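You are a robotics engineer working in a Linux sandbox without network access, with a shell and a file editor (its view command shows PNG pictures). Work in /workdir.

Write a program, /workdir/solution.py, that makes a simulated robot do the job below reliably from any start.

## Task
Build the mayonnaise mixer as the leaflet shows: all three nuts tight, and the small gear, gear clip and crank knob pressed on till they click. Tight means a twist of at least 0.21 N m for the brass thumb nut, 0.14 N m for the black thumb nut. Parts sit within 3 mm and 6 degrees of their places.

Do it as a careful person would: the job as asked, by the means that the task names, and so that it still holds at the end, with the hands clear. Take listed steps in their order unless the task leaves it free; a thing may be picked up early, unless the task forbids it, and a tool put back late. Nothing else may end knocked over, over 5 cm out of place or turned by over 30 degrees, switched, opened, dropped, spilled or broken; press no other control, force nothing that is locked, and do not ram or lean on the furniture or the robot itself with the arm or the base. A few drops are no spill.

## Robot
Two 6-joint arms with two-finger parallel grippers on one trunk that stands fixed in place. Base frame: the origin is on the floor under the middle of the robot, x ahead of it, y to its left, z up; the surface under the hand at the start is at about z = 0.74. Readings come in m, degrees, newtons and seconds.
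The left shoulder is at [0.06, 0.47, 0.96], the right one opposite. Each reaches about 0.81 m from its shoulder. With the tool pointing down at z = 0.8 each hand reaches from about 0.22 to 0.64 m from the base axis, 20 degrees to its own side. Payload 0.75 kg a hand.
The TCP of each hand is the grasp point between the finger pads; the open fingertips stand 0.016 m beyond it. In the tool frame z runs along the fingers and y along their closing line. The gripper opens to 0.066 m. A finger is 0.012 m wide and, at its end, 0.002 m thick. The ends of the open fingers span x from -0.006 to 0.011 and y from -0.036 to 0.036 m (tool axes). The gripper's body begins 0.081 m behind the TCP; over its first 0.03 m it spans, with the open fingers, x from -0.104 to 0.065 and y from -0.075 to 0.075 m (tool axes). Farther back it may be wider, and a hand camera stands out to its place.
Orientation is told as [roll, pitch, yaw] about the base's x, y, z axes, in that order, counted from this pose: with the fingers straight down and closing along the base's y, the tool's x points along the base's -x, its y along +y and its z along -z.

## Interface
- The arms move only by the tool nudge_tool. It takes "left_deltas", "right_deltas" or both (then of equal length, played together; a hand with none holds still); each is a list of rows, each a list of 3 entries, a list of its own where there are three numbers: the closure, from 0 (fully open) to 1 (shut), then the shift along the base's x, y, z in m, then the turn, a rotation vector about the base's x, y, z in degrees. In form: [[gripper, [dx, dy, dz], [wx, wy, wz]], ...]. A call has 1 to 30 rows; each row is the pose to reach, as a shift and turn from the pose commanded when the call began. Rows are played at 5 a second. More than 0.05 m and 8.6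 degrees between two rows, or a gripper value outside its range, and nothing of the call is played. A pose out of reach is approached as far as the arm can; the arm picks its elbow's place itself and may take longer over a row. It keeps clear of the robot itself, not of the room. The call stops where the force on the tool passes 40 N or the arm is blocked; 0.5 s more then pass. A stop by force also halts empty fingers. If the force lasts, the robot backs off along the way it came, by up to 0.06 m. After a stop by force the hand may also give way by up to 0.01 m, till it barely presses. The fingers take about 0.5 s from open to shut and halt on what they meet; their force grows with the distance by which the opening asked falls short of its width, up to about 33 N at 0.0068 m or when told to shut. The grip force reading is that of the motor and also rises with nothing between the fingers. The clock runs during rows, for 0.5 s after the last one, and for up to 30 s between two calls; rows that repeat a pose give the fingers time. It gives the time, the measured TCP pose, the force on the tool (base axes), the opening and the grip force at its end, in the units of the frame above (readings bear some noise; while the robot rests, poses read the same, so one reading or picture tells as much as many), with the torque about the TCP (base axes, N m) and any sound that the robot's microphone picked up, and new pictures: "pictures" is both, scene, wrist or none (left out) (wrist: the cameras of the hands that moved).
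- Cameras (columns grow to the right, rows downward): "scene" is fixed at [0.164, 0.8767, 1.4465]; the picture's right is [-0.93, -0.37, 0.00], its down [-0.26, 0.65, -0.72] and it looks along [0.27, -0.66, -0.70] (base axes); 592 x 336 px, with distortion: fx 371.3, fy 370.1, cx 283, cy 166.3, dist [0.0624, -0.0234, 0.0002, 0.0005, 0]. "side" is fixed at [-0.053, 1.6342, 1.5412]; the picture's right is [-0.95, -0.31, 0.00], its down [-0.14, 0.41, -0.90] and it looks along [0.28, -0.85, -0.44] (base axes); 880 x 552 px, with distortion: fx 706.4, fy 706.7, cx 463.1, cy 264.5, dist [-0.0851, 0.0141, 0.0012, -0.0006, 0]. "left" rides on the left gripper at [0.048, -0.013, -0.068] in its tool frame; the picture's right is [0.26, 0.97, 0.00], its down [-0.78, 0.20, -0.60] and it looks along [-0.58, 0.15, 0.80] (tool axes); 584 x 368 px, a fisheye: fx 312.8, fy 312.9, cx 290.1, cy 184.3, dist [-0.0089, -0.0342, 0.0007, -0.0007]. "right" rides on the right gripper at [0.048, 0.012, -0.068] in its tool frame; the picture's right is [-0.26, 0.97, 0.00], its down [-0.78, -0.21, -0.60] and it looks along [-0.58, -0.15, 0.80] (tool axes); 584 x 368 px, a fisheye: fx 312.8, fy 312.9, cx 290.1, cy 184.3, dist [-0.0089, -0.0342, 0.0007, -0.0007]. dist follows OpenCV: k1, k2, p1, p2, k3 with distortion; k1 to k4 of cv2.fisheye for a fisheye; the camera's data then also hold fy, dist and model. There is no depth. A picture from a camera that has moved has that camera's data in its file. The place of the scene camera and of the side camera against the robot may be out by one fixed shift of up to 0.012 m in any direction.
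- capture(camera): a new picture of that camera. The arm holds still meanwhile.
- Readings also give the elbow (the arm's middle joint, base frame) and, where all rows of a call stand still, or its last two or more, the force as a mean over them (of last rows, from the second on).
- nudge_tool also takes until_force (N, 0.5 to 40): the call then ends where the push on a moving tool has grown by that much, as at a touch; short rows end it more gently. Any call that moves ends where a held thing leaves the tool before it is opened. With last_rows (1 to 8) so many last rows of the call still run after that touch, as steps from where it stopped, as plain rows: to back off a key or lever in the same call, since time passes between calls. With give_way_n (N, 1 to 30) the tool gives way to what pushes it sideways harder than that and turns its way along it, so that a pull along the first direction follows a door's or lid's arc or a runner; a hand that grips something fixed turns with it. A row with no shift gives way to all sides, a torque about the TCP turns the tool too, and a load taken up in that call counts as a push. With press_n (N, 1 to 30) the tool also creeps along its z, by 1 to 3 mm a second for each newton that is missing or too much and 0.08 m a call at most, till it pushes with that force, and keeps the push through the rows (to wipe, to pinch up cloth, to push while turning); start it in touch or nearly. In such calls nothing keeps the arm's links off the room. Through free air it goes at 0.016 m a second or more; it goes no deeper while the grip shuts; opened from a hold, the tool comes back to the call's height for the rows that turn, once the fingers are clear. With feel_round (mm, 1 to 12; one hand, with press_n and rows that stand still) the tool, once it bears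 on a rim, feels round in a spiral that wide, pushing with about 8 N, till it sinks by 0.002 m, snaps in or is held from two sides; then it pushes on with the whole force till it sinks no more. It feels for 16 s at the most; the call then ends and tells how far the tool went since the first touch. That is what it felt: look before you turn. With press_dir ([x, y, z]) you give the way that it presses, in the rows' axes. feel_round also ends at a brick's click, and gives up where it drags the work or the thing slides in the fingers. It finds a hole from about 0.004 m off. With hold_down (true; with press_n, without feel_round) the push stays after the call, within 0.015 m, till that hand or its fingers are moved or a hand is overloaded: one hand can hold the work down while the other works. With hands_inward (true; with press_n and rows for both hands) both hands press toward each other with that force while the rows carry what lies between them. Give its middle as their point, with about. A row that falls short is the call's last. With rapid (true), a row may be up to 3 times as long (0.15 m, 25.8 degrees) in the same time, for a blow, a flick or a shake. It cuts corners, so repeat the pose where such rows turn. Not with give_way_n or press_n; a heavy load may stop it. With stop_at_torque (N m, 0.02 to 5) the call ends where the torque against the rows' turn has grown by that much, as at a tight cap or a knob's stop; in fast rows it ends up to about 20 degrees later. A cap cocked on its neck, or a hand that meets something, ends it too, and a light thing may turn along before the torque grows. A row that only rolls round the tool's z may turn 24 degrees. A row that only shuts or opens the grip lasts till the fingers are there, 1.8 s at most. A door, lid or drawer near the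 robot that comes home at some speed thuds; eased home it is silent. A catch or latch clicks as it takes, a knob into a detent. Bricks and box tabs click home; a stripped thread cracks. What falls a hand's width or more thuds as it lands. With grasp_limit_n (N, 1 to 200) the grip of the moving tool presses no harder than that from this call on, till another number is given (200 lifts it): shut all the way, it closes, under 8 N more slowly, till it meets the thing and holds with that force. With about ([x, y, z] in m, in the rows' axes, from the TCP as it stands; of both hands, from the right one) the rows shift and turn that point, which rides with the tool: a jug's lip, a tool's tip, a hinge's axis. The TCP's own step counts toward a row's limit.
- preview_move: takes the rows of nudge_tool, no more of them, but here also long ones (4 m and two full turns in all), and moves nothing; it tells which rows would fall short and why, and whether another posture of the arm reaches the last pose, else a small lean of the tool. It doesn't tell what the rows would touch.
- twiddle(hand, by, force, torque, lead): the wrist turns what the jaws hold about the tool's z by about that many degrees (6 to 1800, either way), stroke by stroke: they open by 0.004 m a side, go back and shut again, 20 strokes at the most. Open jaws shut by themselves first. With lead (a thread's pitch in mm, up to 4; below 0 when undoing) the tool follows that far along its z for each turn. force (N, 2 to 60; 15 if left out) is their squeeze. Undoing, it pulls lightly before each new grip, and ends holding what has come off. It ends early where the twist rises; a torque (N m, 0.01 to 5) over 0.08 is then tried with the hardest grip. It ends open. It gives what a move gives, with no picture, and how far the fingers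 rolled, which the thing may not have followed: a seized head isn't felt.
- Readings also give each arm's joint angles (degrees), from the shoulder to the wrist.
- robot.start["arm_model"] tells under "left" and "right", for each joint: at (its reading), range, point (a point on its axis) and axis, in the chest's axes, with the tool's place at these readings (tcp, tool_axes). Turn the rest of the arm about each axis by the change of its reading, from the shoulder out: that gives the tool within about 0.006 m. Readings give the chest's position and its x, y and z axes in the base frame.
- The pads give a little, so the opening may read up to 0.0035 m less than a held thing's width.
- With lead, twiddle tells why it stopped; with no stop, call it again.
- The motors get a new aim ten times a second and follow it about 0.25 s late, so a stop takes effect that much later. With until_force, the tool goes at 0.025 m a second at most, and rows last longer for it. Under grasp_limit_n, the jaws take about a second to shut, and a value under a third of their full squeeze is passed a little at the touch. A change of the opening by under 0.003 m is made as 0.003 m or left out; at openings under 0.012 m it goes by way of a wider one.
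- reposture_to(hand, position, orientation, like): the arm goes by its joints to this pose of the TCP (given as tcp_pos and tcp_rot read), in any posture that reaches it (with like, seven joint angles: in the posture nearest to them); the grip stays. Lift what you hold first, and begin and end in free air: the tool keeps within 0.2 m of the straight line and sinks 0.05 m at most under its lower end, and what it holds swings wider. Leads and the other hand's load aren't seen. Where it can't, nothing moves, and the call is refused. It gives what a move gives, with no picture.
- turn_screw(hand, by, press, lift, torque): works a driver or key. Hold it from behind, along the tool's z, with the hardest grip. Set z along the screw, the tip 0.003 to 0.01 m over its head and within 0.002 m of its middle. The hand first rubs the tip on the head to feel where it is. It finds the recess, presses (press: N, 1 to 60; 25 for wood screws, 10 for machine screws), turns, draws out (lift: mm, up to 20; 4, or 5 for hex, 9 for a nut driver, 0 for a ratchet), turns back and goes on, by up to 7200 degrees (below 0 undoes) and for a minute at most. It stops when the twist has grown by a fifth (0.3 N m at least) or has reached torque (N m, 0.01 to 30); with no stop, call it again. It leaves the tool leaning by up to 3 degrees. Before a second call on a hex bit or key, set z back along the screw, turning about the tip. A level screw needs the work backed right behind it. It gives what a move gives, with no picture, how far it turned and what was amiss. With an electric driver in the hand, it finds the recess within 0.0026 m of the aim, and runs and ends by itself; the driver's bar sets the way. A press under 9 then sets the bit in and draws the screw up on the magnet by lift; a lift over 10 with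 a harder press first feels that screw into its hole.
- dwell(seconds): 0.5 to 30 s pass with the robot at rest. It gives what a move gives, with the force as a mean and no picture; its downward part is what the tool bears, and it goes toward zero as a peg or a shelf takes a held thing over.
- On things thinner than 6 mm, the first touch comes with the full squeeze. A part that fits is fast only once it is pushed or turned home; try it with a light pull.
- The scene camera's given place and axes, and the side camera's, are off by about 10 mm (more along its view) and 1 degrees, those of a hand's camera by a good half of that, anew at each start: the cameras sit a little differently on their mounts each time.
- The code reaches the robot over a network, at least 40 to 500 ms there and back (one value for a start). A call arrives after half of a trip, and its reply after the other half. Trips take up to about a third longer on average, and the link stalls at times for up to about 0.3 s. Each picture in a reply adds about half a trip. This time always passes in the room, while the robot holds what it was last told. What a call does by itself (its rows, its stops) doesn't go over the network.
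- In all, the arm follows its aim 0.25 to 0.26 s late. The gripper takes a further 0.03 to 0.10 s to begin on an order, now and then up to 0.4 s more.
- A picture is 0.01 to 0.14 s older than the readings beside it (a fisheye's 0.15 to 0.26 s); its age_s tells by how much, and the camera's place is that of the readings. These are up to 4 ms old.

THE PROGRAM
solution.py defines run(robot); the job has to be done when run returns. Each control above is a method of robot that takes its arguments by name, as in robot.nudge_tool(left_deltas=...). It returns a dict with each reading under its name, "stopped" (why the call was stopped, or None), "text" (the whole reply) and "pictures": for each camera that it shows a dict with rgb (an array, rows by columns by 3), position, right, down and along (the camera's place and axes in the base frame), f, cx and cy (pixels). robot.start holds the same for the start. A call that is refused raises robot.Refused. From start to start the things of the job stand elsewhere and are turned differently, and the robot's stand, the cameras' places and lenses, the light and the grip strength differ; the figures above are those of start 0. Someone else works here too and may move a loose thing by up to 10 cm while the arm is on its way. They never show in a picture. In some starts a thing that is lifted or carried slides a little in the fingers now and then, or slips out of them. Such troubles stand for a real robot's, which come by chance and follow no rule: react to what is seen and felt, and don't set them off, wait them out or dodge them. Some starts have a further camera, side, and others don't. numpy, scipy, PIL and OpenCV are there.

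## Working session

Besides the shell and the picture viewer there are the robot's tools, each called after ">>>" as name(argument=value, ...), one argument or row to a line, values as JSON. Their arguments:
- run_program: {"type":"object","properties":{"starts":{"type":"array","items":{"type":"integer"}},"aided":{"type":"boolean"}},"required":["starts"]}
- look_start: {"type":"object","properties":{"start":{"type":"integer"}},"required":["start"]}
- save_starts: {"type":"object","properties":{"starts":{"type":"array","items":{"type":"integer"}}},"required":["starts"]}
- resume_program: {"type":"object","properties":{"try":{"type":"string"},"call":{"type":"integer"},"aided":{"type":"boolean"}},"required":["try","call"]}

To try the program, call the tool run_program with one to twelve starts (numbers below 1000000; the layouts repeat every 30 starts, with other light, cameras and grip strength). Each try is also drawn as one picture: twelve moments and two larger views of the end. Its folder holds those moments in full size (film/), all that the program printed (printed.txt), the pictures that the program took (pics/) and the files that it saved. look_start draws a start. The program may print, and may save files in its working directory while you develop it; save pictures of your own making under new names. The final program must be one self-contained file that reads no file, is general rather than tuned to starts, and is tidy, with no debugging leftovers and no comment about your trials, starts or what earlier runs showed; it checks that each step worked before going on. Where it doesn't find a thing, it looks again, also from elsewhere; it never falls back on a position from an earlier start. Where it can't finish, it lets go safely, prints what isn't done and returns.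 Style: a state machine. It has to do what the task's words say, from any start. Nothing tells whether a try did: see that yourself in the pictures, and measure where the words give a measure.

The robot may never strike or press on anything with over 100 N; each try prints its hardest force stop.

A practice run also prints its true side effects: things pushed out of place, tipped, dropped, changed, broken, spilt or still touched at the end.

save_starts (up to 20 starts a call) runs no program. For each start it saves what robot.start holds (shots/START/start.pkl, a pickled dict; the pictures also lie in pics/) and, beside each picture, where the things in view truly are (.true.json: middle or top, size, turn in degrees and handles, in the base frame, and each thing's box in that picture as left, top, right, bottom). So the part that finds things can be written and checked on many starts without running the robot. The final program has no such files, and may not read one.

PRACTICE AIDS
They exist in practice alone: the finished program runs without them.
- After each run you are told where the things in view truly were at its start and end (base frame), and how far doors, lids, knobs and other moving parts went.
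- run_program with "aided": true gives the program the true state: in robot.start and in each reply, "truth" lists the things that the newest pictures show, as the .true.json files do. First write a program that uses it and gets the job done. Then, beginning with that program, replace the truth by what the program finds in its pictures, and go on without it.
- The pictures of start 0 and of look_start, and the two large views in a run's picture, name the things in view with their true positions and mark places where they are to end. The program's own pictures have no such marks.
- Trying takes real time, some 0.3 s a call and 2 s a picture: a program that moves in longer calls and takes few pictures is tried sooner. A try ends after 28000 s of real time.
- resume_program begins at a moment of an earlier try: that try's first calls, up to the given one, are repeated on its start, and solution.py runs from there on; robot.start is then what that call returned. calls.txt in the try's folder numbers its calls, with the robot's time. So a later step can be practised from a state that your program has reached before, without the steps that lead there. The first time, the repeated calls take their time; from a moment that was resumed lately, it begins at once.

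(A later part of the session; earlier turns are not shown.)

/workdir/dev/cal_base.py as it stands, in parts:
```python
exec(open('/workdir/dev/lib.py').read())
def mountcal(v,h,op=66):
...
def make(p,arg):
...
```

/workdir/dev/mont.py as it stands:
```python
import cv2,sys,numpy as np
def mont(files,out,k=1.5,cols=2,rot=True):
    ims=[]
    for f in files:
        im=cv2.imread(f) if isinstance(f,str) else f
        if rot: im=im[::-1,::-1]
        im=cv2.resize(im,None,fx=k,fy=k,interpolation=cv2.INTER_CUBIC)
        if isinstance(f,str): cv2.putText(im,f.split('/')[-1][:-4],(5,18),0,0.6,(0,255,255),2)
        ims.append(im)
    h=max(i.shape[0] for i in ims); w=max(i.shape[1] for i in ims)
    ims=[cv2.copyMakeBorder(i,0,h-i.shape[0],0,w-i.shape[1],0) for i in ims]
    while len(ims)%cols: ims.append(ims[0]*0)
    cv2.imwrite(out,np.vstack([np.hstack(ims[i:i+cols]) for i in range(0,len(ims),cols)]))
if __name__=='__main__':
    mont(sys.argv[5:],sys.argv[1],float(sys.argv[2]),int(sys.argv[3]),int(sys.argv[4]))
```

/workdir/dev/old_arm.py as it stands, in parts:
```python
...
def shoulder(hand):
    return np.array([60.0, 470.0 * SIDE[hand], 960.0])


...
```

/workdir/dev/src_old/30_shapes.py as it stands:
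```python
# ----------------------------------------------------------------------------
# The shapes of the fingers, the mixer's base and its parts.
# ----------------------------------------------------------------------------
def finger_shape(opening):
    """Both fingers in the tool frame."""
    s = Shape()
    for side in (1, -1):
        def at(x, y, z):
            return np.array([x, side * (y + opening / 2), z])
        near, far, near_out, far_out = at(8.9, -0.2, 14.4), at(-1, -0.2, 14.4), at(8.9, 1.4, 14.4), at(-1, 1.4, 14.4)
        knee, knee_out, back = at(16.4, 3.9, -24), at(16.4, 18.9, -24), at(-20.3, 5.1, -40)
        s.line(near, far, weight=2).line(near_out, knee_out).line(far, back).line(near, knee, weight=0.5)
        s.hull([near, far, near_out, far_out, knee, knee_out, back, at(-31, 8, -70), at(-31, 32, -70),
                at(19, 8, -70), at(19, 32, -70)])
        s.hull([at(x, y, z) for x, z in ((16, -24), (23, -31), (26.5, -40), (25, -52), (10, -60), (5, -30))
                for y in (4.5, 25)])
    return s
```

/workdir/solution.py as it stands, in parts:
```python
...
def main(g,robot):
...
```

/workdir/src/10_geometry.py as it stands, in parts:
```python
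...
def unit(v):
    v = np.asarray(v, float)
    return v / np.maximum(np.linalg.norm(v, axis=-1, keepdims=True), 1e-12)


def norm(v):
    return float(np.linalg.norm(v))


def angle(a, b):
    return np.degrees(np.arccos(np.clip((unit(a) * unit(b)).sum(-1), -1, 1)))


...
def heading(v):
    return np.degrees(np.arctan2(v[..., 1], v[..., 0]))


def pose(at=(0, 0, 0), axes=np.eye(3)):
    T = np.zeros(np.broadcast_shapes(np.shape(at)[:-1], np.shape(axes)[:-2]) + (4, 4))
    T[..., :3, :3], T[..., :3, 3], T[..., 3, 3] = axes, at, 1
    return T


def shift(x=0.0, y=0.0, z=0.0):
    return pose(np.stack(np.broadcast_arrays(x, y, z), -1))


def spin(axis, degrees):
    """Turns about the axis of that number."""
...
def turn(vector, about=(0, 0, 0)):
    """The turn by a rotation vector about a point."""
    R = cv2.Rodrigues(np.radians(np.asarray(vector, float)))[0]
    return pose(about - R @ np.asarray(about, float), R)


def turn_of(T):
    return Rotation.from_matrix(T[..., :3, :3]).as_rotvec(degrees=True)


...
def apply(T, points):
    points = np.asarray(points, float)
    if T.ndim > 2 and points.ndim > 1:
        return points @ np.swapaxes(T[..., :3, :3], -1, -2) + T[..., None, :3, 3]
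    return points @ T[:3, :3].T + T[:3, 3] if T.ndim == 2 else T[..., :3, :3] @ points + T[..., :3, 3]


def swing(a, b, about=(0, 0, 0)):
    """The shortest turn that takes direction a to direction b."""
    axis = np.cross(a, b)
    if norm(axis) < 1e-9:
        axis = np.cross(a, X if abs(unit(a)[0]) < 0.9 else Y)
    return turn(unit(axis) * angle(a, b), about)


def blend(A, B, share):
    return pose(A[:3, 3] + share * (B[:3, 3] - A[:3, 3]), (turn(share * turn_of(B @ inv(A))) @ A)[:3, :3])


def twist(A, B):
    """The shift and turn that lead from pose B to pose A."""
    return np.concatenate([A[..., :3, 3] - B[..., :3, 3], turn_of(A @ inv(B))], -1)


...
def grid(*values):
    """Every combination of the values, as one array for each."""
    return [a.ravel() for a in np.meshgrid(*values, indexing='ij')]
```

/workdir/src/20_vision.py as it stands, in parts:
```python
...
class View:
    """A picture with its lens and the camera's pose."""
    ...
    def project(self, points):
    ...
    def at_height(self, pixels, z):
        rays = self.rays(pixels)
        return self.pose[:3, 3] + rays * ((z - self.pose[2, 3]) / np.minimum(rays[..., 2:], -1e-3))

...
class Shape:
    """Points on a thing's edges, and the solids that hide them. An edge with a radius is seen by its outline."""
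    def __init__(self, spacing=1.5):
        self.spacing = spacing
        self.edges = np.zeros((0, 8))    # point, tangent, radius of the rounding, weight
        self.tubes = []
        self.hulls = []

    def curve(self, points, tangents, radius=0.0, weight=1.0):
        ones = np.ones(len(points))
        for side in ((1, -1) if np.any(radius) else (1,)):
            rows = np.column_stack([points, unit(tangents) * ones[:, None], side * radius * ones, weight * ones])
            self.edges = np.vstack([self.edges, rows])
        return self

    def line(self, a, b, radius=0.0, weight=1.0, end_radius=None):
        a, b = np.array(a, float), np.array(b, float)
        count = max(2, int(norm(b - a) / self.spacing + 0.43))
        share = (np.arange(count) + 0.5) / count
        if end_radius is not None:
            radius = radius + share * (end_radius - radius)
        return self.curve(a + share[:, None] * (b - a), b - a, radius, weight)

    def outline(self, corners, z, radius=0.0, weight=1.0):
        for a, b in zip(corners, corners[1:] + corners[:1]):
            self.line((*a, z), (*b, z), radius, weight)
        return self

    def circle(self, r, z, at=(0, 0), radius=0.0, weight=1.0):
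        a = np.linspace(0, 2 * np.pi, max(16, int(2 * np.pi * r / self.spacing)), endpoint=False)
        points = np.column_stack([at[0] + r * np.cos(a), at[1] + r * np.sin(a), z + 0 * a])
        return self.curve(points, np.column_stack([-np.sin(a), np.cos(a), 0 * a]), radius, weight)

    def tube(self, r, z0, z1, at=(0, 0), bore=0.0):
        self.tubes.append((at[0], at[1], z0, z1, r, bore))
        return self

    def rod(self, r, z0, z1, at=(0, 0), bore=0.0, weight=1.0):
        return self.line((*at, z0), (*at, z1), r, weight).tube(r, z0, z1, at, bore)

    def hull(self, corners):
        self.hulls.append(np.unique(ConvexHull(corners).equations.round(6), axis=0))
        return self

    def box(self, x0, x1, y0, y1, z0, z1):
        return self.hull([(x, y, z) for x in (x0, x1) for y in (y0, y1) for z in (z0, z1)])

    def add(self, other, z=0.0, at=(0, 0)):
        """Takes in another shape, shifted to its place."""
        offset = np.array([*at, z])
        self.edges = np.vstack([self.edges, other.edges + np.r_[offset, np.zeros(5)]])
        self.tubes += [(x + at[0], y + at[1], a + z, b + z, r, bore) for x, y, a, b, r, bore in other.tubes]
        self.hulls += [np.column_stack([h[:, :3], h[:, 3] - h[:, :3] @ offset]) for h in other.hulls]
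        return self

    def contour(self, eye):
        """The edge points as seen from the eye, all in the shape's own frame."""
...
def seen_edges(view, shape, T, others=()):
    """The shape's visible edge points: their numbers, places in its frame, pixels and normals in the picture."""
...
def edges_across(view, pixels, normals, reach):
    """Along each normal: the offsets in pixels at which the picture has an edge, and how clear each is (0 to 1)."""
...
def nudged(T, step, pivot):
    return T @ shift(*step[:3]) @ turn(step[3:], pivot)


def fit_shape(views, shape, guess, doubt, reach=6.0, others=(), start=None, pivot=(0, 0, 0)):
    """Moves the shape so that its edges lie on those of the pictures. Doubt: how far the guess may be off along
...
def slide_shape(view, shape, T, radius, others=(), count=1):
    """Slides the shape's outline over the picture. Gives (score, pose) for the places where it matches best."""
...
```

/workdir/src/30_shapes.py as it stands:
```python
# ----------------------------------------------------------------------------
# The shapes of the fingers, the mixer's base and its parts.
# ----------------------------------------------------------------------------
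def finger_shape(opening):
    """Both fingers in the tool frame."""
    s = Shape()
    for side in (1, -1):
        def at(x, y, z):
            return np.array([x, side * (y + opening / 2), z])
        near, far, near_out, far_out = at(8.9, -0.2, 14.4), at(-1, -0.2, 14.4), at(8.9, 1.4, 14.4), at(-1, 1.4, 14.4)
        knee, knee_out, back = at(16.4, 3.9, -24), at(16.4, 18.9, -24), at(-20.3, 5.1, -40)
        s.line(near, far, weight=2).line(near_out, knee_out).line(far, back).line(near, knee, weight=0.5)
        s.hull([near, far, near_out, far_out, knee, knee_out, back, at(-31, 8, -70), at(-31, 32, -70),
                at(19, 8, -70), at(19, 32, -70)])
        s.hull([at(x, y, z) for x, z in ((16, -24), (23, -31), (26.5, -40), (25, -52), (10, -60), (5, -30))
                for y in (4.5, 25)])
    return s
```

```bash
cd /workdir && cat >> src/30_shapes.py <<'E'
def gripper_points(opening):
    """Points on the outside of the gripper, in the tool frame."""
    points = []
    for z, x0, x1, y0, y1 in FINGER_SECTIONS:
        points += [(x, side * (y + opening / 2), z) for x in (x0, (x0 + x1) / 2, x1) for y in (y0, y1) for side in (1, -1)]
    points += zip(*grid(np.linspace(-104, 65, 7), np.linspace(-75, 75, 7), [-81]))
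    points += zip(*grid([-104, -20, 65], [-75, 0, 75], [-115]))
    points += zip(*grid([32, 68], [-30, 0, 30], [-62]))
    points += zip(*grid([-45, 45], [-45, 45], [-160, -210]))
    return np.array(points)


FINGER_SECTIONS = [(z, *(np.interp(-z, (-15, 24, 40, 70), ends) for ends in
                         ((-1.5, -15, -21, -31), (9, 16.5, 26.5, 26.5), (0, 4, 5, 8), (1.6, 19, 27, 40))))
                   for z in (15, 10, 5, 0, -7, -15, -24, -33, -43, -55, -68)]
POSTS = ((-15, 85), (-15, -85), (93.5, 0))
TABLE_TOP, BASE_TOP, POST_TOP = -12.0, 12.0, 108.0


def base_shape():
    """The mixer's base on its tray."""
    s = Shape(4.0)
    s.outline([(-70.8, -101.1), (111.2, -101.1), (111.2, 101.1), (-70.8, 101.1)], 14.4, 3).box(-73, 113.4, -103.3, 103.3, 0.6, 16.6)
    s.spacing = 2.5
    s.circle(56, 17.3).circle(60.8, 17.3)
    s.spacing = 1.5
    for at in POSTS:
        s.rod(8.7, 17.4, 107.7, at, weight=0.5).circle(8.7, 107.7, at)
    for at in POSTS[:2]:
        s.rod(3.85, 107.7, 128, at).circle(3.85, 128, at, weight=0.5)
    s.spacing = 8
    for z in (-2, -8):
        s.outline([(-170, -400), (130, -400), (130, 400), (-170, 400)], z)
    return s.box(-170, 130, -400, 400, -8, -2)


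def room_shape():
    """What the hands keep clear of besides the parts: table, tray, base and leaflet."""
    s = Shape().box(-600, 600, -1200, 1200, -200, TABLE_TOP).box(-170, 130, -400, 400, -200, 0)
    s.box(-75, 115, -105, 105, -100, BASE_TOP).tube(61, 0, 18, bore=56)
    for at in POSTS:
        s.tube(9, 0, POST_TOP, at)
    for at in POSTS[:2]:
        s.tube(4, 0, 128, at)
    return s.hull([(x, y, z) for x, z in ((190, -12), (270, 270), (400, 270), (400, -12)) for y in (-330, 330)])


BASE, ROOM = base_shape(), room_shape()


E
cat > src/40_arm.py <<'E'
# ----------------------------------------------------------------------------
# The arms: kinematics, their errors as the pictures show them, and moves that allow for the joints' friction.
# ----------------------------------------------------------------------------
SIDE = {'left': 1, 'right': -1}
UPPER_ARM, FOREARM, HAND, CRANK = np.hypot(300, 60), 300.0, 200.0, np.degrees(np.arctan2(60, 300))
FLANGE = spin(1, 90)
LOWEST, HIGHEST = np.array([-120, -80, 27, -165, 14, -170]), np.array([120, 66, 160, 165, 122, 170])
SAG = np.array([0, 0.3, 0.5, 0, 0, 0])
PLAY = np.array([0.22, 0.7, 0.28, 0.12, 0.12, 0.12])    # how far a joint trails its command
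FULL_OPENING = 66.0


def joint_frames(q):
    """The frames after each of the six joints, and the tool's, from the shoulder."""
    frames = [spin(2, q[..., 0])]
    frames.append(frames[-1] @ spin(1, q[..., 1] + CRANK))
    frames.append(frames[-1] @ shift(z=UPPER_ARM) @ spin(1, q[..., 2] - CRANK - 90))
    frames.append(frames[-1] @ shift(x=FOREARM) @ spin(0, q[..., 3]))
    frames.append(frames[-1] @ spin(1, q[..., 4]))
    frames.append(frames[-1] @ spin(0, q[..., 5]))
    return frames + [frames[-1] @ shift(x=HAND) @ FLANGE]


def joints_for(T):
    """The joint angles for tool poses told from the shoulder. Out of reach, the elbow comes out straight."""
    way = apply(T, -HAND * Z)
    far = np.clip(np.linalg.norm(way, axis=-1), 50, UPPER_ARM + FOREARM - 1e-6)
    bend = 180 - np.degrees(np.arccos((UPPER_ARM ** 2 + FOREARM ** 2 - far ** 2) / (2 * UPPER_ARM * FOREARM)))
    lift = np.degrees(np.arccos((UPPER_ARM ** 2 + far ** 2 - FOREARM ** 2) / (2 * UPPER_ARM * far)))
    arm = [heading(way), angle(way, Z) - lift - CRANK, bend + CRANK]
    M = inv(spin(2, arm[0]) @ spin(1, arm[1] + arm[2] - 90)) @ T @ inv(FLANGE)
    wrist = [np.arctan2(M[..., 1, 0], -M[..., 2, 0]), np.arccos(np.clip(M[..., 0, 0], -1, 1)), np.arctan2(M[..., 0, 1], M[..., 0, 2])]
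    return np.stack(arm + [np.degrees(a) for a in wrist], -1)


def jacobian(q, point=(0, 0, 0)):
    """For a degree of each joint: the shift of a point that rides with the tool, and the turn."""
    frames = np.array(joint_frames(q))
    axes = frames[np.arange(6), :3, (2, 1, 1, 0, 1, 0)]
    return np.column_stack([np.radians(np.cross(axes, apply(frames[6], point) - frames[:6, :3, 3])), axes]).T


class Hand:
    def __init__(self, robot, name, origin):
        self.robot, self.name = robot, name
        self.shoulder = 1000 * (np.array(robot.start['chest position']) + robot.start['arm_model'][name]['point'][1])
        self.read(robot.start)
        self.told_mount = inv(pose(self.shoulder) @ joint_frames(self.reading)[-1]) @ View(robot.start['pictures'][name]).pose
        # The shoulder's place, the joints' offsets, and the shift and turn of the camera on its mount.
        self.expected = np.r_[self.shoulder - origin, np.zeros(12)]
        self.doubt = np.array([25, 25, 15, 2, 2, 2, 3, 3, 3, 5, 5, 5, 0.5, 0.5, 0.5])
        self.errors = self.expected.copy()
        self.sightings = []
        self.side = np.zeros(6)    # the way that each joint last went
        self.closure = 0.0
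        self.load = None    # the part in the fingers, and its pose in the tool frame

    def read(self, reply):
        self.reply = reply
        axes = Rotation.from_euler('xyz', reply[self.name + '_tcp_rot'], degrees=True).as_matrix() @ np.diag([-1, 1, -1])
        T = pose(1000 * np.array(reply[self.name + '_tcp_pos']) - self.shoulder, axes)
        sign = -SIDE[self.name]
        q = np.delete(reply[self.name + '_joint angles'], 2) * (sign, 1, 1, sign, 1, sign)
        J = jacobian(q)
        self.reading = q + np.linalg.solve(J.T @ J + np.eye(6), J.T @ twist(T, joint_frames(q)[-1]))
        self.opening = 1000 * reply[self.name + '_opening']

    @property
    def joints(self):
        return self.reading + self.errors[3:9]

    @property
    def mount(self):
        return pose(self.errors[9:12]) @ turn(self.errors[12:], self.told_mount[:3, 3]) @ self.told_mount

    @property
    def tool(self):
        return self.tool_at(self.joints)

    def tool_at(self, q):
        return pose(self.errors[:3]) @ joint_frames(q)[-1]

    def joints_for(self, T):
        return joints_for(pose(-self.errors[:3]) @ T)

    def margin(self, q):
        """How many degrees the joints have to spare; below zero where the arm can't take that posture."""
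        q = q - self.errors[3:9] * (1, 1, 0, 1, 1, 1)
        spare = np.minimum(q - LOWEST, HIGHEST - q)
        spare[..., 2] -= max(self.errors[5], 0)
        return spare.min(-1)

    def learn(self):
        """Finds the errors that best explain where the camera was seen to be."""
        trust = np.ones(len(self.sightings))
        for _ in range(4):
            normal = np.diag(self.doubt ** -2.0)
            pull = normal @ (self.expected - self.errors)
            for k, (reading, camera, spread) in enumerate(self.sightings):
                q, mount = reading + self.errors[3:9], self.mount
                tool = self.tool_at(q)
                J = np.column_stack([np.eye(6, 3), jacobian(q, mount[:3, 3]), np.kron(np.eye(2), tool[:3, :3])])
                miss, weight = twist(camera, tool @ mount), np.linalg.inv(spread)
                normal += trust[k] * J.T @ weight @ J
                pull += trust[k] * J.T @ weight @ miss
                trust[k] = 1 / (1 + miss @ weight @ miss / 25) if _ else 1
            self.errors = self.errors + np.linalg.solve(normal, pull)

    def follow(self, path, rest=0, **options):
        """Goes through the joint angles of the path, leading each joint by its play. Gives the last reply."""
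        here, side = self.joints, self.side
        aims = [here + side * PLAY]
        for q in path:
            goes = np.abs(q - here) > 0.04
            here, side = np.where(goes, q, here), np.where(goes, np.sign(q - here), side)
            aims.append(here + side * PLAY)
        poses = list(joint_frames(np.array(aims) - self.errors[3:9] + SAG)[-1])
        rows = poses[:1]
        for A, B in zip(poses, poses[1:]):
            count = int(np.ceil(max(np.divide(gap(A, B), (49, 8.4))) + 1e-9))
            rows += [blend(A, B, (k + 1) / count) for k in range(count)]
        rows += rows[-1:] * rest
        self.side = side
        while len(rows) > 1:
            last = len(rows) <= 31
            count = len(rows) - 1 if last else min(30, len(rows) - 5)
            steps = [twist(T, rows[0]) for T in rows[1:count + 1]]
            reply = self.nudge(steps, **{k: v for k, v in options.items() if last or k != 'pictures'})
            if reply['stopped'] or self.fell_short:
                self.side = np.zeros(6)
                break
            rows = rows[count:]
        return reply

    def nudge(self, steps, **options):
        rows = [[self.closure, [float(a) / 1000 for a in step[:3]], [float(a) for a in step[3:]]] for step in steps]
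        self.read(self.robot.nudge_tool(**{self.name + '_deltas': rows}, **options))
        return self.reply

    @property
    def fell_short(self):
        return any('out of reach' in key for key in self.reply)

    def set_opening(self, width):
        self.closure = float(np.clip(1 - width / FULL_OPENING, 0, 1))

    def swing_through(self, corners, speed=1.0, **options):
        """Goes by the joints through these postures, starting and ending gently."""
        corners = np.array([self.joints, *corners])
        fine = np.concatenate([np.linspace(a, b, 12, endpoint=False) for a, b in zip(corners, corners[1:])] + [corners[-1:]])
        poses = self.tool_at(fine)
        steps = twist(poses[1:], poses[:-1])
        cost = np.maximum(np.linalg.norm(steps[:, :3], axis=1) / 38, np.linalg.norm(steps[:, 3:], axis=1) / 7.5) / speed
        done = np.r_[0, np.cumsum(cost + 1e-6)]
        pace = np.ones(int(np.ceil(done[-1] + 1.2)))
        pace[[0, -1]] = 0.4
        marks = np.cumsum(pace) / pace.sum() * done[-1]
        return self.follow(np.column_stack([np.interp(marks, done, joint) for joint in fine.T]), **options)

    def straight_to(self, T, step=12.0, **options):
        begin = self.tool
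        count = int(np.ceil(max(np.divide(gap(begin, T), (step, 4))) + 1e-9))
        return self.follow(self.joints_for(np.array([blend(begin, T, (k + 1) / count) for k in range(count)])), **options)

    def settle(self, T, point=(0, 0, 0), within=0.6, across=None, tries=5):
        """Corrects the tool's pose till a point that rides with it is in its place, across the given direction."""
        across = T[:3, 2] if across is None else across
        flat = np.eye(3) - np.outer(across, across)
        for _ in range(tries):
            miss = twist(T @ pose(point), self.tool @ pose(point))
            if norm(flat @ miss[:3]) > 3 or abs(miss[:3] @ across) > 2.5 or norm(miss[3:]) > 1.5:
                self.follow([self.joints_for(T)])
            elif norm(flat @ miss[:3]) > within:
                J = jacobian(self.joints, point)
                J = np.vstack([flat @ J[:3], 0.1 * across @ J[:3], 0.5 * J[3:]])
                goal = np.r_[flat @ miss[:3], 0.1 * across @ miss[:3], 0.5 * miss[3:]]
                self.follow([self.joints + np.linalg.solve(J.T @ J + np.diag([150, 2000, 300, 0.3, 0.3, 1]), J.T @ goal)])
            else:
                break
        return norm(flat @ (apply(T, point) - apply(self.tool, point)))

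    def view(self, picture=None):
        """The hand camera's picture, with the camera's true pose."""
        view = View(picture or self.robot.capture(camera=self.name)['pictures'][self.name])
        view.pose = self.tool @ self.mount
        view.blockers = [(finger_shape(self.opening), inv(self.mount))]
        if self.load:
            view.blockers.append((self.load[0].shape, inv(self.mount) @ self.load[1]))
        return view


E
cat > src/50_planning.py <<'E'
# ----------------------------------------------------------------------------
# Planning: clearance, ways through free air, and places to look from.
# ----------------------------------------------------------------------------
GAZE = unit([0, -0.24, 1])    # where a thing is best seen in a hand camera: just beyond the fingertips


class Trouble(Exception):
    """A step can't be done the way it was tried."""


def clearance(poses, points, obstacles):
    """For each pose of the points: their least distance from the (shape, pose) obstacles."""
    cloud = apply(poses, points)
    least = np.full(len(poses), np.inf)
    for shape, T in obstacles:
        local = apply(inv(T), cloud)
        low, high = shape.bounds
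        near = ((local > low - 45) & (local < high + 45)).all(-1)
        distance = np.full(near.shape, 45.0)
        distance[near] = shape.distance(local[near])
        least = np.minimum(least, distance.min(1))
    return least


def moving_points(hand):
    points = gripper_points(max(hand.opening, FULL_OPENING * (1 - hand.closure)))
    if hand.load:
        points = np.vstack([points, apply(hand.load[1], hand.load[0].skin)])
    return points


def travel(hand, q, obstacles, room=25.0, **options):
    """Goes to a posture through free air, in an arch as high as it has to be."""
    points, begin = moving_points(hand), hand.joints
    best = None
    for rise in (0, 6, 12, 20, 30, 42):
        up = np.array([0, -rise, 0, 0, 0, 0])
        corners = [begin + 0.04 * (q - begin) + up, q + 0.04 * (begin - q) + up, q] if rise else [q]
        fine = np.concatenate([np.linspace(a, b, 2 + int(np.abs(b - a).max() / 2.5)) for a, b in zip([begin] + corners, corners)])
        poses = hand.tool_at(fine)
        free = clearance(poses, points, obstacles)
        need = np.minimum.reduce([np.full(len(fine), room)] + [
            free[end] - 2 + 0.25 * np.linalg.norm(poses[:, :3, 3] - poses[end, :3, 3], axis=1) for end in (0, -1)])
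        spare = (free - need).min()
        if best is None or spare > best[0]:
            best = spare, corners
        if spare > 0:
            break
    reply = hand.swing_through(best[1], **options)
    if reply['stopped']:
        raise Trouble(f'the {hand.name} arm was stopped on its way ({reply["stopped"]})')
    return reply


def lookouts(hand, point, distance, obstacles, room=25.0):
    """The postures from which the hand's camera sees the point: joints, and the direction from point to camera."""
    way, lean, roll = grid(np.arange(0, 360, 30), np.arange(5, 66, 10), np.arange(0, 360, 20))
    frames = pose(point) @ spin(2, way) @ spin(1, lean) @ shift(z=distance)
    tools = frames @ spin(2, roll) @ swing(GAZE, -Z) @ inv(hand.mount)
    q = hand.joints_for(tools)
    ok = hand.margin(q) > 3
    ok[ok] = clearance(tools[ok], moving_points(hand), obstacles) > room
    return q[ok], frames[ok, :3, 2]


def effort(hand, q, begin=None):
    """About the seconds that it takes to get to each posture."""
    return np.linalg.norm((q - (hand.joints if begin is None else begin)) * (1.3, 1.3, 1, 0.8, 0.8, 0.8), axis=-1) / 37


def look_from(hand, q, obstacles):
    return hand.view(travel(hand, q, obstacles, rest=2, pictures='wrist')['pictures'][hand.name])


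E
cat > src/60_calibration.py <<'E'
# ----------------------------------------------------------------------------
# Finding the mixer, and measuring the arms against it.
# ----------------------------------------------------------------------------
SIGHTING_NOISE = np.diag(np.square([0.3, 0.3, 0.3, 0.06, 0.06, 0.06]))


def teal_middle(view, height):
    """The middle of the largest teal patch, taken to lie at that height."""
    r, g, b = np.moveaxis(view.smooth, 2, 0)
    teal = (g > 1.35 * r + 8) & (b > 1.25 * r + 6) & (b < 1.25 * g) & (g < 1.45 * b)
    count, labels, stats, _ = cv2.connectedComponentsWithStats(cv2.morphologyEx(teal.astype(np.uint8), cv2.MORPH_OPEN, np.ones((3, 3))))
    if count < 2 or stats[1:, 4].max() < 150:
        return None
    largest = view.at_height(np.argwhere(labels == 1 + stats[1:, 4].argmax())[:, ::-1], height)
    points = view.at_height(np.argwhere(labels > 0)[:, ::-1], height)
    points = points[np.linalg.norm(points - np.median(largest, 0), axis=1) < 190]
    return np.percentile(points, (4, 96), axis=0).mean(0)


def find_mixer(robot):
    """The mixer's origin in the robot's frame, roughly."""
    picture = robot.start['pictures']['scene']
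    for camera in ('scene', 'side', 'left', 'right'):
        middle = teal_middle(View(picture), 740 - TABLE_TOP + BASE_TOP)
        if middle is not None:
            return middle - (20, 0, BASE_TOP)
        try:
            picture = robot.capture(camera=camera)['pictures'][camera]
        except robot.Refused:
            continue
    raise Trouble('the mixer base is nowhere to be seen')


def measure_fingers(hand, view, wide):
    """The camera's mount as the fingers' edges show it, and the score of the fit."""
    placed, blockers = view.pose, view.blockers
    view.pose, view.blockers = hand.told_mount, []
    shape, known = blockers[0][0], hand.told_mount @ inv(hand.mount)
    starts = [known] + (list(shift(*grid((-7, 0, 7), (-7, 0, 7)))) if wide else [])
    fit = max((fit_shape([view], shape, np.eye(4), [5, 5, 5, 0.5, 0.5, 0.5], 14 if wide else 5, start=T) for T in starts),
              key=lambda f: f.score)
    view.pose, view.blockers = placed, blockers
    return fit.score, twist(inv(fit.pose) @ hand.told_mount, hand.told_mount)


def sight_mixer(hand, view, shape, others=(), wide=False):
    """Fits the fixed shape to the picture and tells the hand where its camera was. False if it isn't seen."""
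    eye, tool = view.pose[:3, 3], hand.tool
    doubt = [30, 30, 30, 8, 8, 8] if wide else [3, 3, 3, 1, 1, 1]
    fit = fit_shape([view], shape, np.eye(4), doubt, 10 if wide else 4, others, pivot=eye)
    if wide and fit.score < 0.55:
        matches = [match for roll, pitch in zip(*grid(range(-12, 13, 3), (-4, 0, 4)))
                   for match in slide_shape(view, shape, turn(roll * tool[:3, 2] + pitch * tool[:3, 1], tool[:3, 3]), 60)]
        fits = [fit_shape([view], shape, T, doubt, 10, pivot=eye) for _, T in sorted(matches, key=lambda m: -m[0])[:4]]
        fit = max(fits + [fit], key=lambda f: f.score)
    if fit.score < 0.4 or fit.count < 80:
        return False
    hand.sightings.append((hand.reading, inv(fit.pose) @ view.pose, 4 * fit.spread + SIGHTING_NOISE))
    hand.learn()
    view.pose = inv(fit.pose) @ view.pose
    return True


def calibrate(hand, obstacles):
    """Looks at the base from postures that tell most about the arm's errors."""
    q = np.vstack([lookouts(hand, (10, 30 * SIDE[hand.name], 40), distance, obstacles, 44)[0] for distance in (230, 300, 380)])
    tools = hand.tool_at(q)
    q = q[clearance(tools - pose((0, 0, 35), np.zeros((3, 3))) * (np.arange(4) < 3)[:, None], moving_points(hand), obstacles) > 40]
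    q = q[::1 + len(q) // 400]
    slopes = np.array([np.column_stack([np.eye(6, 3), jacobian(a, hand.mount[:3, 3]), np.kron(np.eye(2), hand.tool_at(a)[:3, :3])]) for a in q])
    news = np.swapaxes(slopes, 1, 2) @ np.linalg.inv(2 * SIGHTING_NOISE) @ slopes
    known, fingers = np.diag(hand.doubt ** -2.0), []
    for _ in range(18):
        gain = np.linalg.slogdet(known + news)[1]
        choice = np.argmax(gain - 0.45 * effort(hand, q))
        view = look_from(hand, q[choice], obstacles)
        fingers.append(measure_fingers(hand, view, wide=sum(score > 0.7 for score, _ in fingers) < 2))
        best = max(score for score, _ in fingers)
        if best > 0.55:
            hand.expected[9:] = np.median([error for score, error in fingers if score > best - 0.15], 0)
            hand.doubt[9:] = (0.4, 0.4, 0.4, 0.3, 0.3, 0.3)
            hand.learn()
        view = hand.view(hand.reply['pictures'][hand.name])
        if sight_mixer(hand, view, BASE, wide=True):
            known = known + news[choice]
        q, news = np.delete(q, choice, 0), np.delete(news, choice, 0)
        if len(hand.sightings) >= 10:
            return
    raise Trouble(f'the {hand.name} camera did not find the base often enough')


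def park(hand, obstacles):
    travel(hand, np.array([-15.0 * SIDE[hand.name], -35, 105, 0, 95, 0]), obstacles)


E
python3 - <<'E'
s=open('/workdir/src/20_vision.py').read()
s=s.replace('''        self.hulls = []

''','''        self.hulls = []
        self.corners = np.zeros((0, 3))

    @property
    def bounds(self):
        return self.corners.min(0), self.corners.max(0)

''')
s=s.replace('''        self.tubes.append((at[0], at[1], z0, z1, r, bore))
''','''        self.tubes.append((at[0], at[1], z0, z1, r, bore))
        self.corners = np.vstack([self.corners, (at[0] - r, at[1] - r, z0), (at[0] + r, at[1] + r, z1)])
''')
s=s.replace('''.equations.round(6), axis=0))
''','''.equations.round(6), axis=0))
        self.corners = np.vstack([self.corners, corners])
''')
s=s.replace('''        self.tubes += [(x''','''        self.corners = np.vstack([self.corners, other.corners + offset])
        self.tubes += [(x''')
open('/workdir/src/20_vision.py','w').write(s)
E
cat > dev/harness.py <<'E'


# ---- DEV HARNESS ----
import pickle as _pk, time as _tm, traceback as _tb, sys as _sys, types as _ty, os as _os
class Logged:
    def __init__(s,robot,n=0):
        s._r=robot; s.start=robot.start; s.Refused=robot.Refused; s.n=n; s.calls=[]; s.views=[]; s.t=robot.start.get('t',0); s.truth={}; s.seen(robot.start)
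    def seen(s,rep):
        for name in {t['name'] for t in rep.get('truth',[])}: s.truth[name]=[t for t in rep['truth'] if t['name']==name]
    def __getattr__(s,name):
        def f(**kw):
            rep=getattr(s._r,name)(**kw); s.n+=1; s.t=rep.get('t',s.t); s.seen(rep)
            s.calls.append(dict(n=s.n,name=name,kw=kw,rep={k:v for k,v in rep.items() if k!='pictures'}))
            for c,p in rep.get('pictures',{}).items(): p['n']=s.n; p['cam']=c
            return rep
        return f
LOG=None; _logf=None
def note(*a):
    global _logf
    if _logf is None: _logf=open('log.txt','a')
    np.set_printoptions(precision=2,suppress=True,linewidth=200)
    print(f'[{LOG.n} {LOG.t:.0f}s cpu{_tm.process_time():.0f}]' if LOG else '',*[round(float(x),2) if isinstance(x,(float,np.floating)) else x for x in a],file=_logf,flush=True)
_view0=Hand.view
def _view(self,picture=None):
    picture=picture or self.robot.capture(camera=self.name)['pictures'][self.name]
    v=_view0(self,picture); v.n=picture.get('n')
    LOG.views.append(dict(n=v.n,cam=self.name,pose=v.pose,mount=self.mount,opening=self.opening,reading=self.reading,tag=getattr(LOG,'__dict__').get('tag'),load=self.load and (self.load[0].name,self.load[1]),lens={k:x for k,x in picture.items() if k!='rgb'}))
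    return v
Hand.view=_view
class _P(_pk.Pickler):
    def persistent_id(s,o):
        if isinstance(o,Logged): return ('robot',)
        if isinstance(o,type) and globals().get(o.__name__) is o and o.__module__==Hand.__module__: return ('g',o.__name__)
        if 'Part' in globals() and isinstance(o,Part): return ('part',o.name)
        if isinstance(o,dict) and 'pictures' in o: return ('reply',_pk.dumps({k:v for k,v in o.items() if k!='pictures'}))
        if isinstance(o,View): return ('none',)
class _U(_pk.Unpickler):
    def persistent_load(s,p):
        return LOG if p[0]=='robot' else globals()[p[1]] if p[0]=='g' else PARTS[p[1]] if p[0]=='part' else _pk.loads(p[1]) if p[0]=='reply' else None
def checkpoint(state,label=''):
    _os.makedirs('ck',exist_ok=True)
    with open(f'ck/{LOG.n}.pkl','wb') as f: _P(f).dump(state)
    note('CHECKPOINT',label); flush()
def restore(path):
    with open(path,'rb') as f: return _U(f).load()
def flush():
    with open('log.pkl','wb') as f: _pk.dump(dict(calls=LOG.calls,views=LOG.views),f)
def run(robot):
    global LOG
    LOG=Logged(robot,globals().get('RESUME',(0,0))[1])
    try: main(LOG)
    except Exception: note(_tb.format_exc()); print(_tb.format_exc()[-700:])
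    flush()
E
cat > dev/build.py <<'E'
"""python3 dev/build.py [main.py] [run call] : src + harness + main -> solution.py ; no args: final build"""
import sys,glob,re
src=''.join(open(f).read() for f in sorted(glob.glob('/workdir/src/[0-9]*.py')))
if len(sys.argv)>1:
    src+=open('/workdir/dev/harness.py').read()
    if len(sys.argv)>2: src+=f"RESUME=('/workdir/runs/{sys.argv[2]}',{sys.argv[3]})\n"
    src+=open(sys.argv[1]).read()
else:
    out=[]; 
    for l in src.split('\n'):
        if re.match(r'\s*(note|checkpoint)\(',l): continue
        out.append(l)
    src='\n'.join(out).rstrip()+'\n'
src="import os as _o\nfor _k in ('OMP_NUM_THREADS','OPENBLAS_NUM_THREADS'): _o.environ[_k]='1'\n"*(len(sys.argv)>1)+src
compile(src,'solution.py','exec'); open('/workdir/solution.py','w').write(src); print(len(src.split('\n')),'lines')
E
cat > dev/lib.py <<'E'
import glob,pickle,json,sys,os,time
for _f in sorted(glob.glob('/workdir/src/[0-9]*.py')): exec(compile(open(_f).read(),_f,'exec'),globals())
exec(open('/workdir/dev/harness.py').read())
def note(*a): print(*[round(float(x),2) if isinstance(x,(float,np.floating)) else x for x in a]) if VERBOSE else None
VERBOSE=True
sys.path.insert(0,'/workdir/dev')
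from mont import mont
np.set_printoptions(precision=2,suppress=True,linewidth=170)
def loadlog(run): return pickle.load(open(f'/workdir/runs/{run}/log.pkl','rb'))
def getview(run,d):
    p=dict(d['lens']); fs=glob.glob(f"/workdir/runs/{run}/pics/{d['n']:03d}_{d['cam']}.png"); p['rgb']=cv2.imread(fs[0])[:,:,::-1].copy()
    v=View(p); v.pose=d['pose']; v.blockers=[(finger_shape(d['opening']),inv(d['mount']))]; v.d=d; v.n=d['n']; v.run=run
    return v
def getviews(run,f=lambda d:True):
    ds={(d['n'],d['cam']):d for d in loadlog(run)['views']}
    return [getview(run,d) for d in ds.values() if f(d)]
def ortho(v,x0,x1,y0,y1,z,k=4,T=None):
    xs=np.arange(x1,x0,-1/k); ys=np.arange(y1,y0,-1/k)
    P=np.stack(np.broadcast_arrays(xs[:,None],ys[None,:],z),-1).astype(float)
    if T is not None: P=apply(T,P)
    uv=v.project(P).astype(np.float32)
    im=cv2.remap(np.ascontiguousarray(v.rgb[:,:,::-1]),uv[...,0],uv[...,1],cv2.INTER_CUBIC)
    st=20 if x1-x0>100 else 10
    for x in np.arange(np.ceil(x0/st)*st,x1,st):
        r=int((x1-x)*k); cv2.line(im,(0,r),(12,r),(0,255,255)); cv2.putText(im,f'{x:.0f}',(14,r+4),0,0.4,(0,255,255),1)
        for y in np.arange(np.ceil(y0/st)*st,y1,st): cv2.circle(im,(int((y1-y)*k),r),1,(255,0,255),-1)
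    for y in np.arange(np.ceil(y0/st)*st,y1,st):
        c=int((y1-y)*k); cv2.line(im,(c,0),(c,12),(0,255,255)); cv2.putText(im,f'{y:.0f}',(c-12,24),0,0.4,(0,255,255),1)
    return im
def draw(v,items,k=3,crop=None,others=(),rot=False,gain=1,label=None):
    im=cv2.resize(np.ascontiguousarray(v.rgb[:,:,::-1]),None,fx=k,fy=k,interpolation=cv2.INTER_CUBIC)
    if gain!=1: im=(255*(im/255.)**(1/gain)).astype(np.uint8)
    cols=[(255,0,255),(0,255,0),(0,255,255),(255,255,0),(0,0,255)]
    for j,(s,T) in enumerate(items):
        i,P,uv,n=seen_edges(v,s,T,others)
        for u in uv: cv2.circle(im,tuple(np.round(((u+.5)*k-.5)*16).astype(int)),int(0.8*16),cols[j%5],-1,cv2.LINE_AA,4)
    if crop is not None:
        (cx,cy),w,h=crop
        im=cv2.getRectSubPix(im,(int(w*k),int(h*k)),(float(int(cx*k)),float(int(cy*k))))
    im=im[::-1,::-1].copy() if rot else im
    if label is not None: cv2.putText(im,str(label),(3,14),0,0.45,(0,255,255),1)
    return im
def virtual(v,T,half,px=300,items=(),gain=1,label=None,up=None,ticks=False):
    """pinhole re-rendering aimed at T's origin with T's z up in the picture; half = half width in mm"""
    eye=v.pose[:3,3]; c=T[:3,3]; a=unit(c-eye); up=T[:3,2] if up is None else up
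    r=unit(np.cross(a,up)); d=np.cross(a,r); g=(np.arange(px)+.5)/px*2*half-half
    P=c+g[None,:,None]*r+g[:,None,None]*d; uv=v.project(P).astype(np.float32)
    im=cv2.remap(np.ascontiguousarray(v.rgb[:,:,::-1]),uv[...,0],uv[...,1],cv2.INTER_CUBIC)
    if gain!=1: im=(255*(im/255.)**(1/gain)).astype(np.uint8)
    def pix(W):
        W=W-eye; W=W*(norm(c-eye)/(W@a))[:,None]; return (np.column_stack([W@r,W@d])+half)/(2*half)*px-.5
    cols=[(255,0,255),(0,255,0),(0,255,255),(255,255,0),(0,0,255)]
    for j,(s,S) in enumerate(items):
        i,Q,_,n=seen_edges(v,s,S)
        for u in pix(apply(S,Q)): cv2.circle(im,tuple(np.round(u*16).astype(int)),int(0.7*16),cols[j%5],-1,cv2.LINE_AA,4)
    if ticks:
        zs=np.arange(-60,121,5.)
        for z,u in zip(zs,pix(c+zs[:,None]*up)):
            cv2.line(im,(0,int(u[1])),(10 if z%10==0 else 5,int(u[1])),(0,255,255))
            if z%10==0: cv2.putText(im,f'{z:.0f}',(12,int(u[1])+4),0,0.35,(0,255,255),1)
        for x,u in zip(zs,pix(c+zs[:,None]*r)): cv2.line(im,(int(u[0]),px),(int(u[0]),px-(16 if x==0 else 10 if x%10==0 else 5)),(0,255,255))
    if label is not None: cv2.putText(im,str(label),(40,14),0,0.45,(0,255,255),1)
    return im
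def show(ims,cols=3,out='/workdir/v/a.png'): mont(ims,out,1,cols,0)
def bundle(obs,poses,doubt,make,par,sig,widths=(8,5,3,2,2,2),centres=None,verbose=True):
    """obs: (view,pose index,arg,others); make(par,arg)->Shape; sig: prior sd of the free parameters"""
    free=list(sig); par=dict(par); p0=dict(par); poses=[T.copy() for T in poses]; centres=centres or [T.copy() for T in poses]
    nf=len(free); N=nf+6*len(poses); doubt=np.broadcast_to(np.array(doubt,float),(len(poses),6))
    for width in widths:
        rows=[]; cache={}
        for v,j,arg,oth in obs:
            key=repr(arg)
            if key not in cache:
                s=make(par,arg); alt=[]
                for k in free:
                    for e in (1e-3,-1e-3):
                        a=make({**par,k:par[k]+e},arg)
                        if len(a.edges)==len(s.edges): break
                    alt.append((a,e))
                cache[key]=(s,alt)
            s,alt=cache[key]; T=poses[j]
            i,P,uv,n=seen_edges(v,s,T,oth)
            if len(i)<8: rows.append(None); continue
            eye=apply(inv(T),v.pose[:3,3])
            J=[((v.project(apply(T,a.contour(eye)[i]))-uv)*n).sum(1)/e if not np.array_equal(a.edges,s.edges) else np.zeros(len(i)) for a,e in alt]
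            J+=[((v.project(apply(nudged(T,st,np.zeros(3)),P))-uv)*n).sum(1)/.01 for st in .01*np.eye(6)]
            o,c=edges_across(v,uv,n,np.ceil(width+1))
            rows.append((np.r_[np.arange(nf),nf+6*j+np.arange(6)],np.array(J).T,o,c,s.edges[i,7]*min(1,300/len(i))))
        pr=np.r_[[1/sig[k]**2 for k in free],(1/np.square(doubt+1e-3)).ravel()]
        so=np.r_[[par[k]-p0[k] for k in free],np.concatenate([np.r_[(inv(C)@T)[:3,3],turn_of(inv(C)@T)] for C,T in zip(centres,poses)])]
        x=np.zeros(N)
        for sg in np.geomspace(width/2,max(width/4.5,.45),5):
            H=np.diag(pr); b=-pr*(so+x)
            for r in rows:
                if r is None: continue
                ix,J,o,c,w=r; m=o-(J@x[ix])[:,None]; l=c*np.exp(-.5*(m/sg)**2); t=l.sum(1); tr=w/(t+.25)/sg**2
                H[np.ix_(ix,ix)]+=(J*(tr*t)[:,None]).T@J; b[ix]+=J.T@(tr*(l*m).sum(1))
            x+=np.linalg.solve(H,b)
        for a,k in enumerate(free): par[k]+=x[a]
        poses=[nudged(T,x[nf+6*j:nf+6*j+6],np.zeros(3)) for j,T in enumerate(poses)]
    sc=np.array([0 if r is None else ((np.minimum(1.6*r[3],1)*np.exp(-.5*((r[2]-(r[1]@x[r[0]])[:,None])/.8)**2)).max(1)@r[4]/r[4].sum()) for r in rows])
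    sd=np.sqrt(np.diag(np.linalg.inv(H)))
    if verbose: print(' '.join(f'{k}={par[k]:.2f}({sd[a]:.2f})' for a,k in enumerate(free))); print('scores',np.percentile(sc,[0,10,50,90]))
    return par,poses,sc
def shot(s): return pickle.load(open(f'/workdir/shots/{s}/start.pkl','rb'))
def shot_truth(s):
    return json.load(open(f'/workdir/shots/{s}/pics/000_scene.true.json'))['things']
def true_origin(s):
    for f in glob.glob(f'/workdir/shots/{s%30}/pics/*.true.json'):
        for t in json.load(open(f))['things']:
            if t['name']=='gear deck': return np.array([round((t['centre'][0]*1000-40-15)/50)*50+15,round((t['centre'][1]*1000+250+2)/50)*50-2,752.])
class FakeRobot:
    Refused=Exception
    def __init__(s,n): s.start=shot(n)
E
cat > dev/t.py <<'E'
exec(open('/workdir/dev/lib.py').read())
E=[]
for s in range(30):
    r=FakeRobot(s); o=find_mixer(r); E.append(o-true_origin(s))
print(np.array(E)[:,:2].round().T)
r=FakeRobot(0); o=find_mixer(r)
for n in SIDE:
    h=Hand(r,n,o); print(h.reading,h.tool[:3,3]+o,r.start[n+'_tcp_pos'],h.joints_for(h.tool))
    t=time.time(); q,d=lookouts(h,(10,0,40),300,[(ROOM,np.eye(4))]); print(len(q),time.time()-t)
    print(h.tool_at(np.array([-15.0 * SIDE[n], -35, 105, 0, 95, 0]))[:3]+np.c_[np.zeros((3,3)),o])
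E
python3 dev/t.py
```

```text
[[ 13.  22.  -5. -25.  -1.  38.  11. -21.   4.  10.   2. -36.  30.   4. -29.  11.  12.  15.  -0. -13.   5.  15. -14.  -5.   2.  -2.   5.   2.  16.  -3.]
 [-52. -14. -10.  -9. -10. -57.  -8. -36.   1. -15.   9.  -1.   4.  23.  33. -22.  21.  -5. -29. -27.   3.  63.  -7. -27. -21. -16.   3.   6.   1.  -0.]]
[-32.6    2.67  81.21  -0.11  97.23 -32.51] [ 370.01  271.2  1088.8 ] [0.37, 0.2712, 1.0888] [-32.6    2.67  81.21  -0.11  97.23 -32.51]
370 0.05429720878601074
[[  -0.93    0.26    0.25  263.47]
 [   0.25    0.97   -0.07  415.45]
 [  -0.26    0.     -0.97 1149.48]]
[54.09 26.51 69.67  0.08 85.05 53.74] [342.1  -79.8  969.28] [0.3421, -0.0798, 0.9693] [54.09 26.51 69.67  0.08 85.05 53.74]
384 0.05079483985900879
[[  -0.93   -0.26    0.25  263.47]
 [  -0.25    0.97    0.07 -415.45]
 [  -0.26    0.     -0.97 1149.48]]
```

```bash
cd /workdir && cat > dev/t.py <<'E'
exec(open('/workdir/dev/lib.py').read())
E=[]
for s in range(30):
    r=FakeRobot(s); o=find_mixer(r); v=View(r.start['pictures']['scene'])
    fits=[]
    for sc,T in slide_shape(v,BASE,pose(o),35,count=3):
        T=pose(v.at_height(v.project(T[:3,3]),o[2]))
        fits.append(fit_shape([v],BASE,T,[25,25,10,1,1,2],6))
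    f=max(fits,key=lambda f:f.score)
    E.append(np.r_[f.pose[:3,3]-true_origin(s),f.score*100,turn_of(f.pose)[2]])
print(np.array(E).round().T)
print(['side' in shot(s)['pictures'] for s in range(30)])
E
python3 dev/t.py
```

```text
[[ -4.  24.  -7. -21.  -2.  -1.  11. -17.   3.  11.   3.  -3.  24.   9. -30.   3.  10.  11.  -3. -17.   7.  23.  -7.  -1.  -3.  -5.  -2.   8.  18.  -5.]
 [ -7. -11.  -5.   2. -13.  10.  -8. -15.   2.  -7.  12.  16.  14.  19.  35. -14.  22.   2. -26. -12.  10.  -1.  21. -13. -12.   7.  11.  13.   5.  -3.]
 [ 35.   5.   4.  14.  -5.  11.  -2.  17.  -1.   9.   5.  11.  10.  -3.  -0.   8.  -2.   5.   4.  10.   8.  13.  22.  21.   7.  16.  10.  17.   0.  -4.]
 [ 68.  76.  70.  83.  81.  34.  72.  75.  76.  76.  80.  44.  72.  77.  73.  58.  69.  76.  67.  71.  79.  78.  70.  77.  70.  74.  54.  78.  71.  77.]
 [  0.   1.   0.  -0.   0.  -0.   1.  -0.  -1.   1.   1.  -0.   1.  -0.  -0.  -0.  -1.  -0.  -0.   0.  -0.  -0.  -1.  -0.  -0.   0.   0.  -1.   0.  -0.]]
[True, True, True, True, True, True, True, True, True, True, True, True, True, True, True, True, True, True, True, True, True, True, True, True, True, True, True, True, True, True]
```

```bash
cd /workdir && python3 - <<'E'
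s=open('/workdir/src/60_calibration.py').read()
a=s.index('def find_mixer'); b=s.index('def measure_fingers')
s=s[:a]+'''def find_mixer(robot):
    """The mixer's origin in the robot's frame, roughly."""
    for camera in ('scene', 'side', 'left', 'right'):
        if camera in robot.start['pictures']:
            view = View(robot.start['pictures'][camera])
            middle = teal_middle(view, TABLE_HEIGHT - TABLE_TOP + BASE_TOP)
            if middle is not None:
                guess = pose(middle - (20, 0, BASE_TOP))
                found = (slide_shape(view, BASE, guess, 35) or [(0, guess)])[0][1]
                return view.at_height(view.project(found[:3, 3]), guess[2, 3])
    raise Trouble('the mixer base is nowhere to be seen')


'''+s[b:]
s=s.replace("SIGHTING_NOISE =","TABLE_HEIGHT = 740.0\nSIGHTING_NOISE =").replace("tool[:3, 3]), 60)]","tool[:3, 3]), 75)]")
s=s.replace('''    tools = hand.tool_at(q)
    q = q[clearance(tools - pose((0, 0, 35), np.zeros((3, 3))) * (np.arange(4) < 3)[:, None], moving_points(hand), obstacles) > 40]
''','''    q = q[clearance(shift(z=-35) @ hand.tool_at(q), moving_points(hand), obstacles) > 40]
''')
s=s.replace('''            known = known + news[choice]
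''','''            known = known + news[choice]
        note(hand.name, 'calibration', len(hand.sightings), fingers[-1][0], hand.errors)
''')
s=s.replace('''    if fit.score < 0.4 or''','''    note('sight', fit.score, fit.count, twist(inv(fit.pose) @ view.pose, view.pose))
    if fit.score < 0.4 or''')
open('/workdir/src/60_calibration.py','w').write(s)
E
cat > dev/m_close.py <<'E'
def truth_things(origin):
    out=[]
    for name,ts in LOG.truth.items():
        for t in ts: out.append((name,np.array(t['centre'])*1000-origin,np.array(t['size'])*1000,t))
    return out
def main(robot):
    origin=find_mixer(robot); hands={n:Hand(robot,n,origin) for n in SIDE}
    d=LOG.truth['gear deck'][0]['centre']; O=np.array([round((d[0]*1000-55)/50)*50+15,round((d[1]*1000+252)/50)*50-2,752.])
    rough=[(ROOM,np.eye(4)),(Shape().box(-170,130,-400,400,0,100),np.eye(4))]
    things=truth_things(O)
    obst=[(ROOM,np.eye(4))]+[(Shape().tube(max(sz[:2])/2 if n!='gear deck' else 90,-20,t['foot_top_z'][1]*1000-752,c[:2]),np.eye(4)) for n,c,sz,t in things]
    park(hands['right'],rough)
    for hn in ('left','right'):
        h=hands[hn]; LOG.tag='cal'
        calibrate(h,rough)
        note(hn,'root error',h.errors[:3]-(h.shoulder-O))
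        for rd,cam,sp in h.sightings: note('  res',twist(cam,h.tool_at(rd+h.errors[3:9])@h.mount))
        for n,c,sz,t in sorted(things,key=lambda x:x[1][1]*SIDE[hn]):
            if (c[1]>30)!=(hn=='left'): continue
            LOG.tag=(n,c)
            q,dirs=lookouts(h,c,125+0.55*max(sz),obst,14)
            if len(q)==0: q,dirs=lookouts(h,c,175+0.55*max(sz),obst,14)
            if len(q)==0: note('no lookout',n); continue
            used=[]
            for k in range(4):
                cost=effort(h,q)*0.25+(8*(1-dirs[:,2]) if k==0 else 3*dirs[:,2])
                for u in used: cost=cost+3*np.maximum(0,1-angle(dirs,u)/70)
                i=cost.argmin(); used.append(dirs[i]); look_from(h,q[i],obst)
        LOG.tag='settle'
        rng=np.random.default_rng(1)
        for k in range(6):
            p=np.array([rng.uniform(-60,0),SIDE[hn]*rng.uniform(20,90),rng.uniform(165,200)])
            way,lean=heading(p-h.errors[:3]),np.arange(0,50,5)
            Ts=pose(p)@spin(2,way)@spin(1,180-lean)@spin(2,rng.uniform(-90,90)); q=h.joints_for(Ts); i=np.argmax(h.margin(q)>4)
            travel(h,h.joints_for(shift(z=25)@Ts[i]),obst); h.straight_to(Ts[i]); e0=twist(Ts[i],h.tool); n0=LOG.n
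            r=h.settle(Ts[i],(0,0,20),0.4,Z,8); note('settle',lean[i],e0,'calls',LOG.n-n0,r,twist(Ts[i],h.tool))
            sight_mixer(h,h.view(),BASE)
        park(h,obst)
    checkpoint(hands)
E
python3 dev/build.py dev/m_close.py
```

```text
918 lines
```

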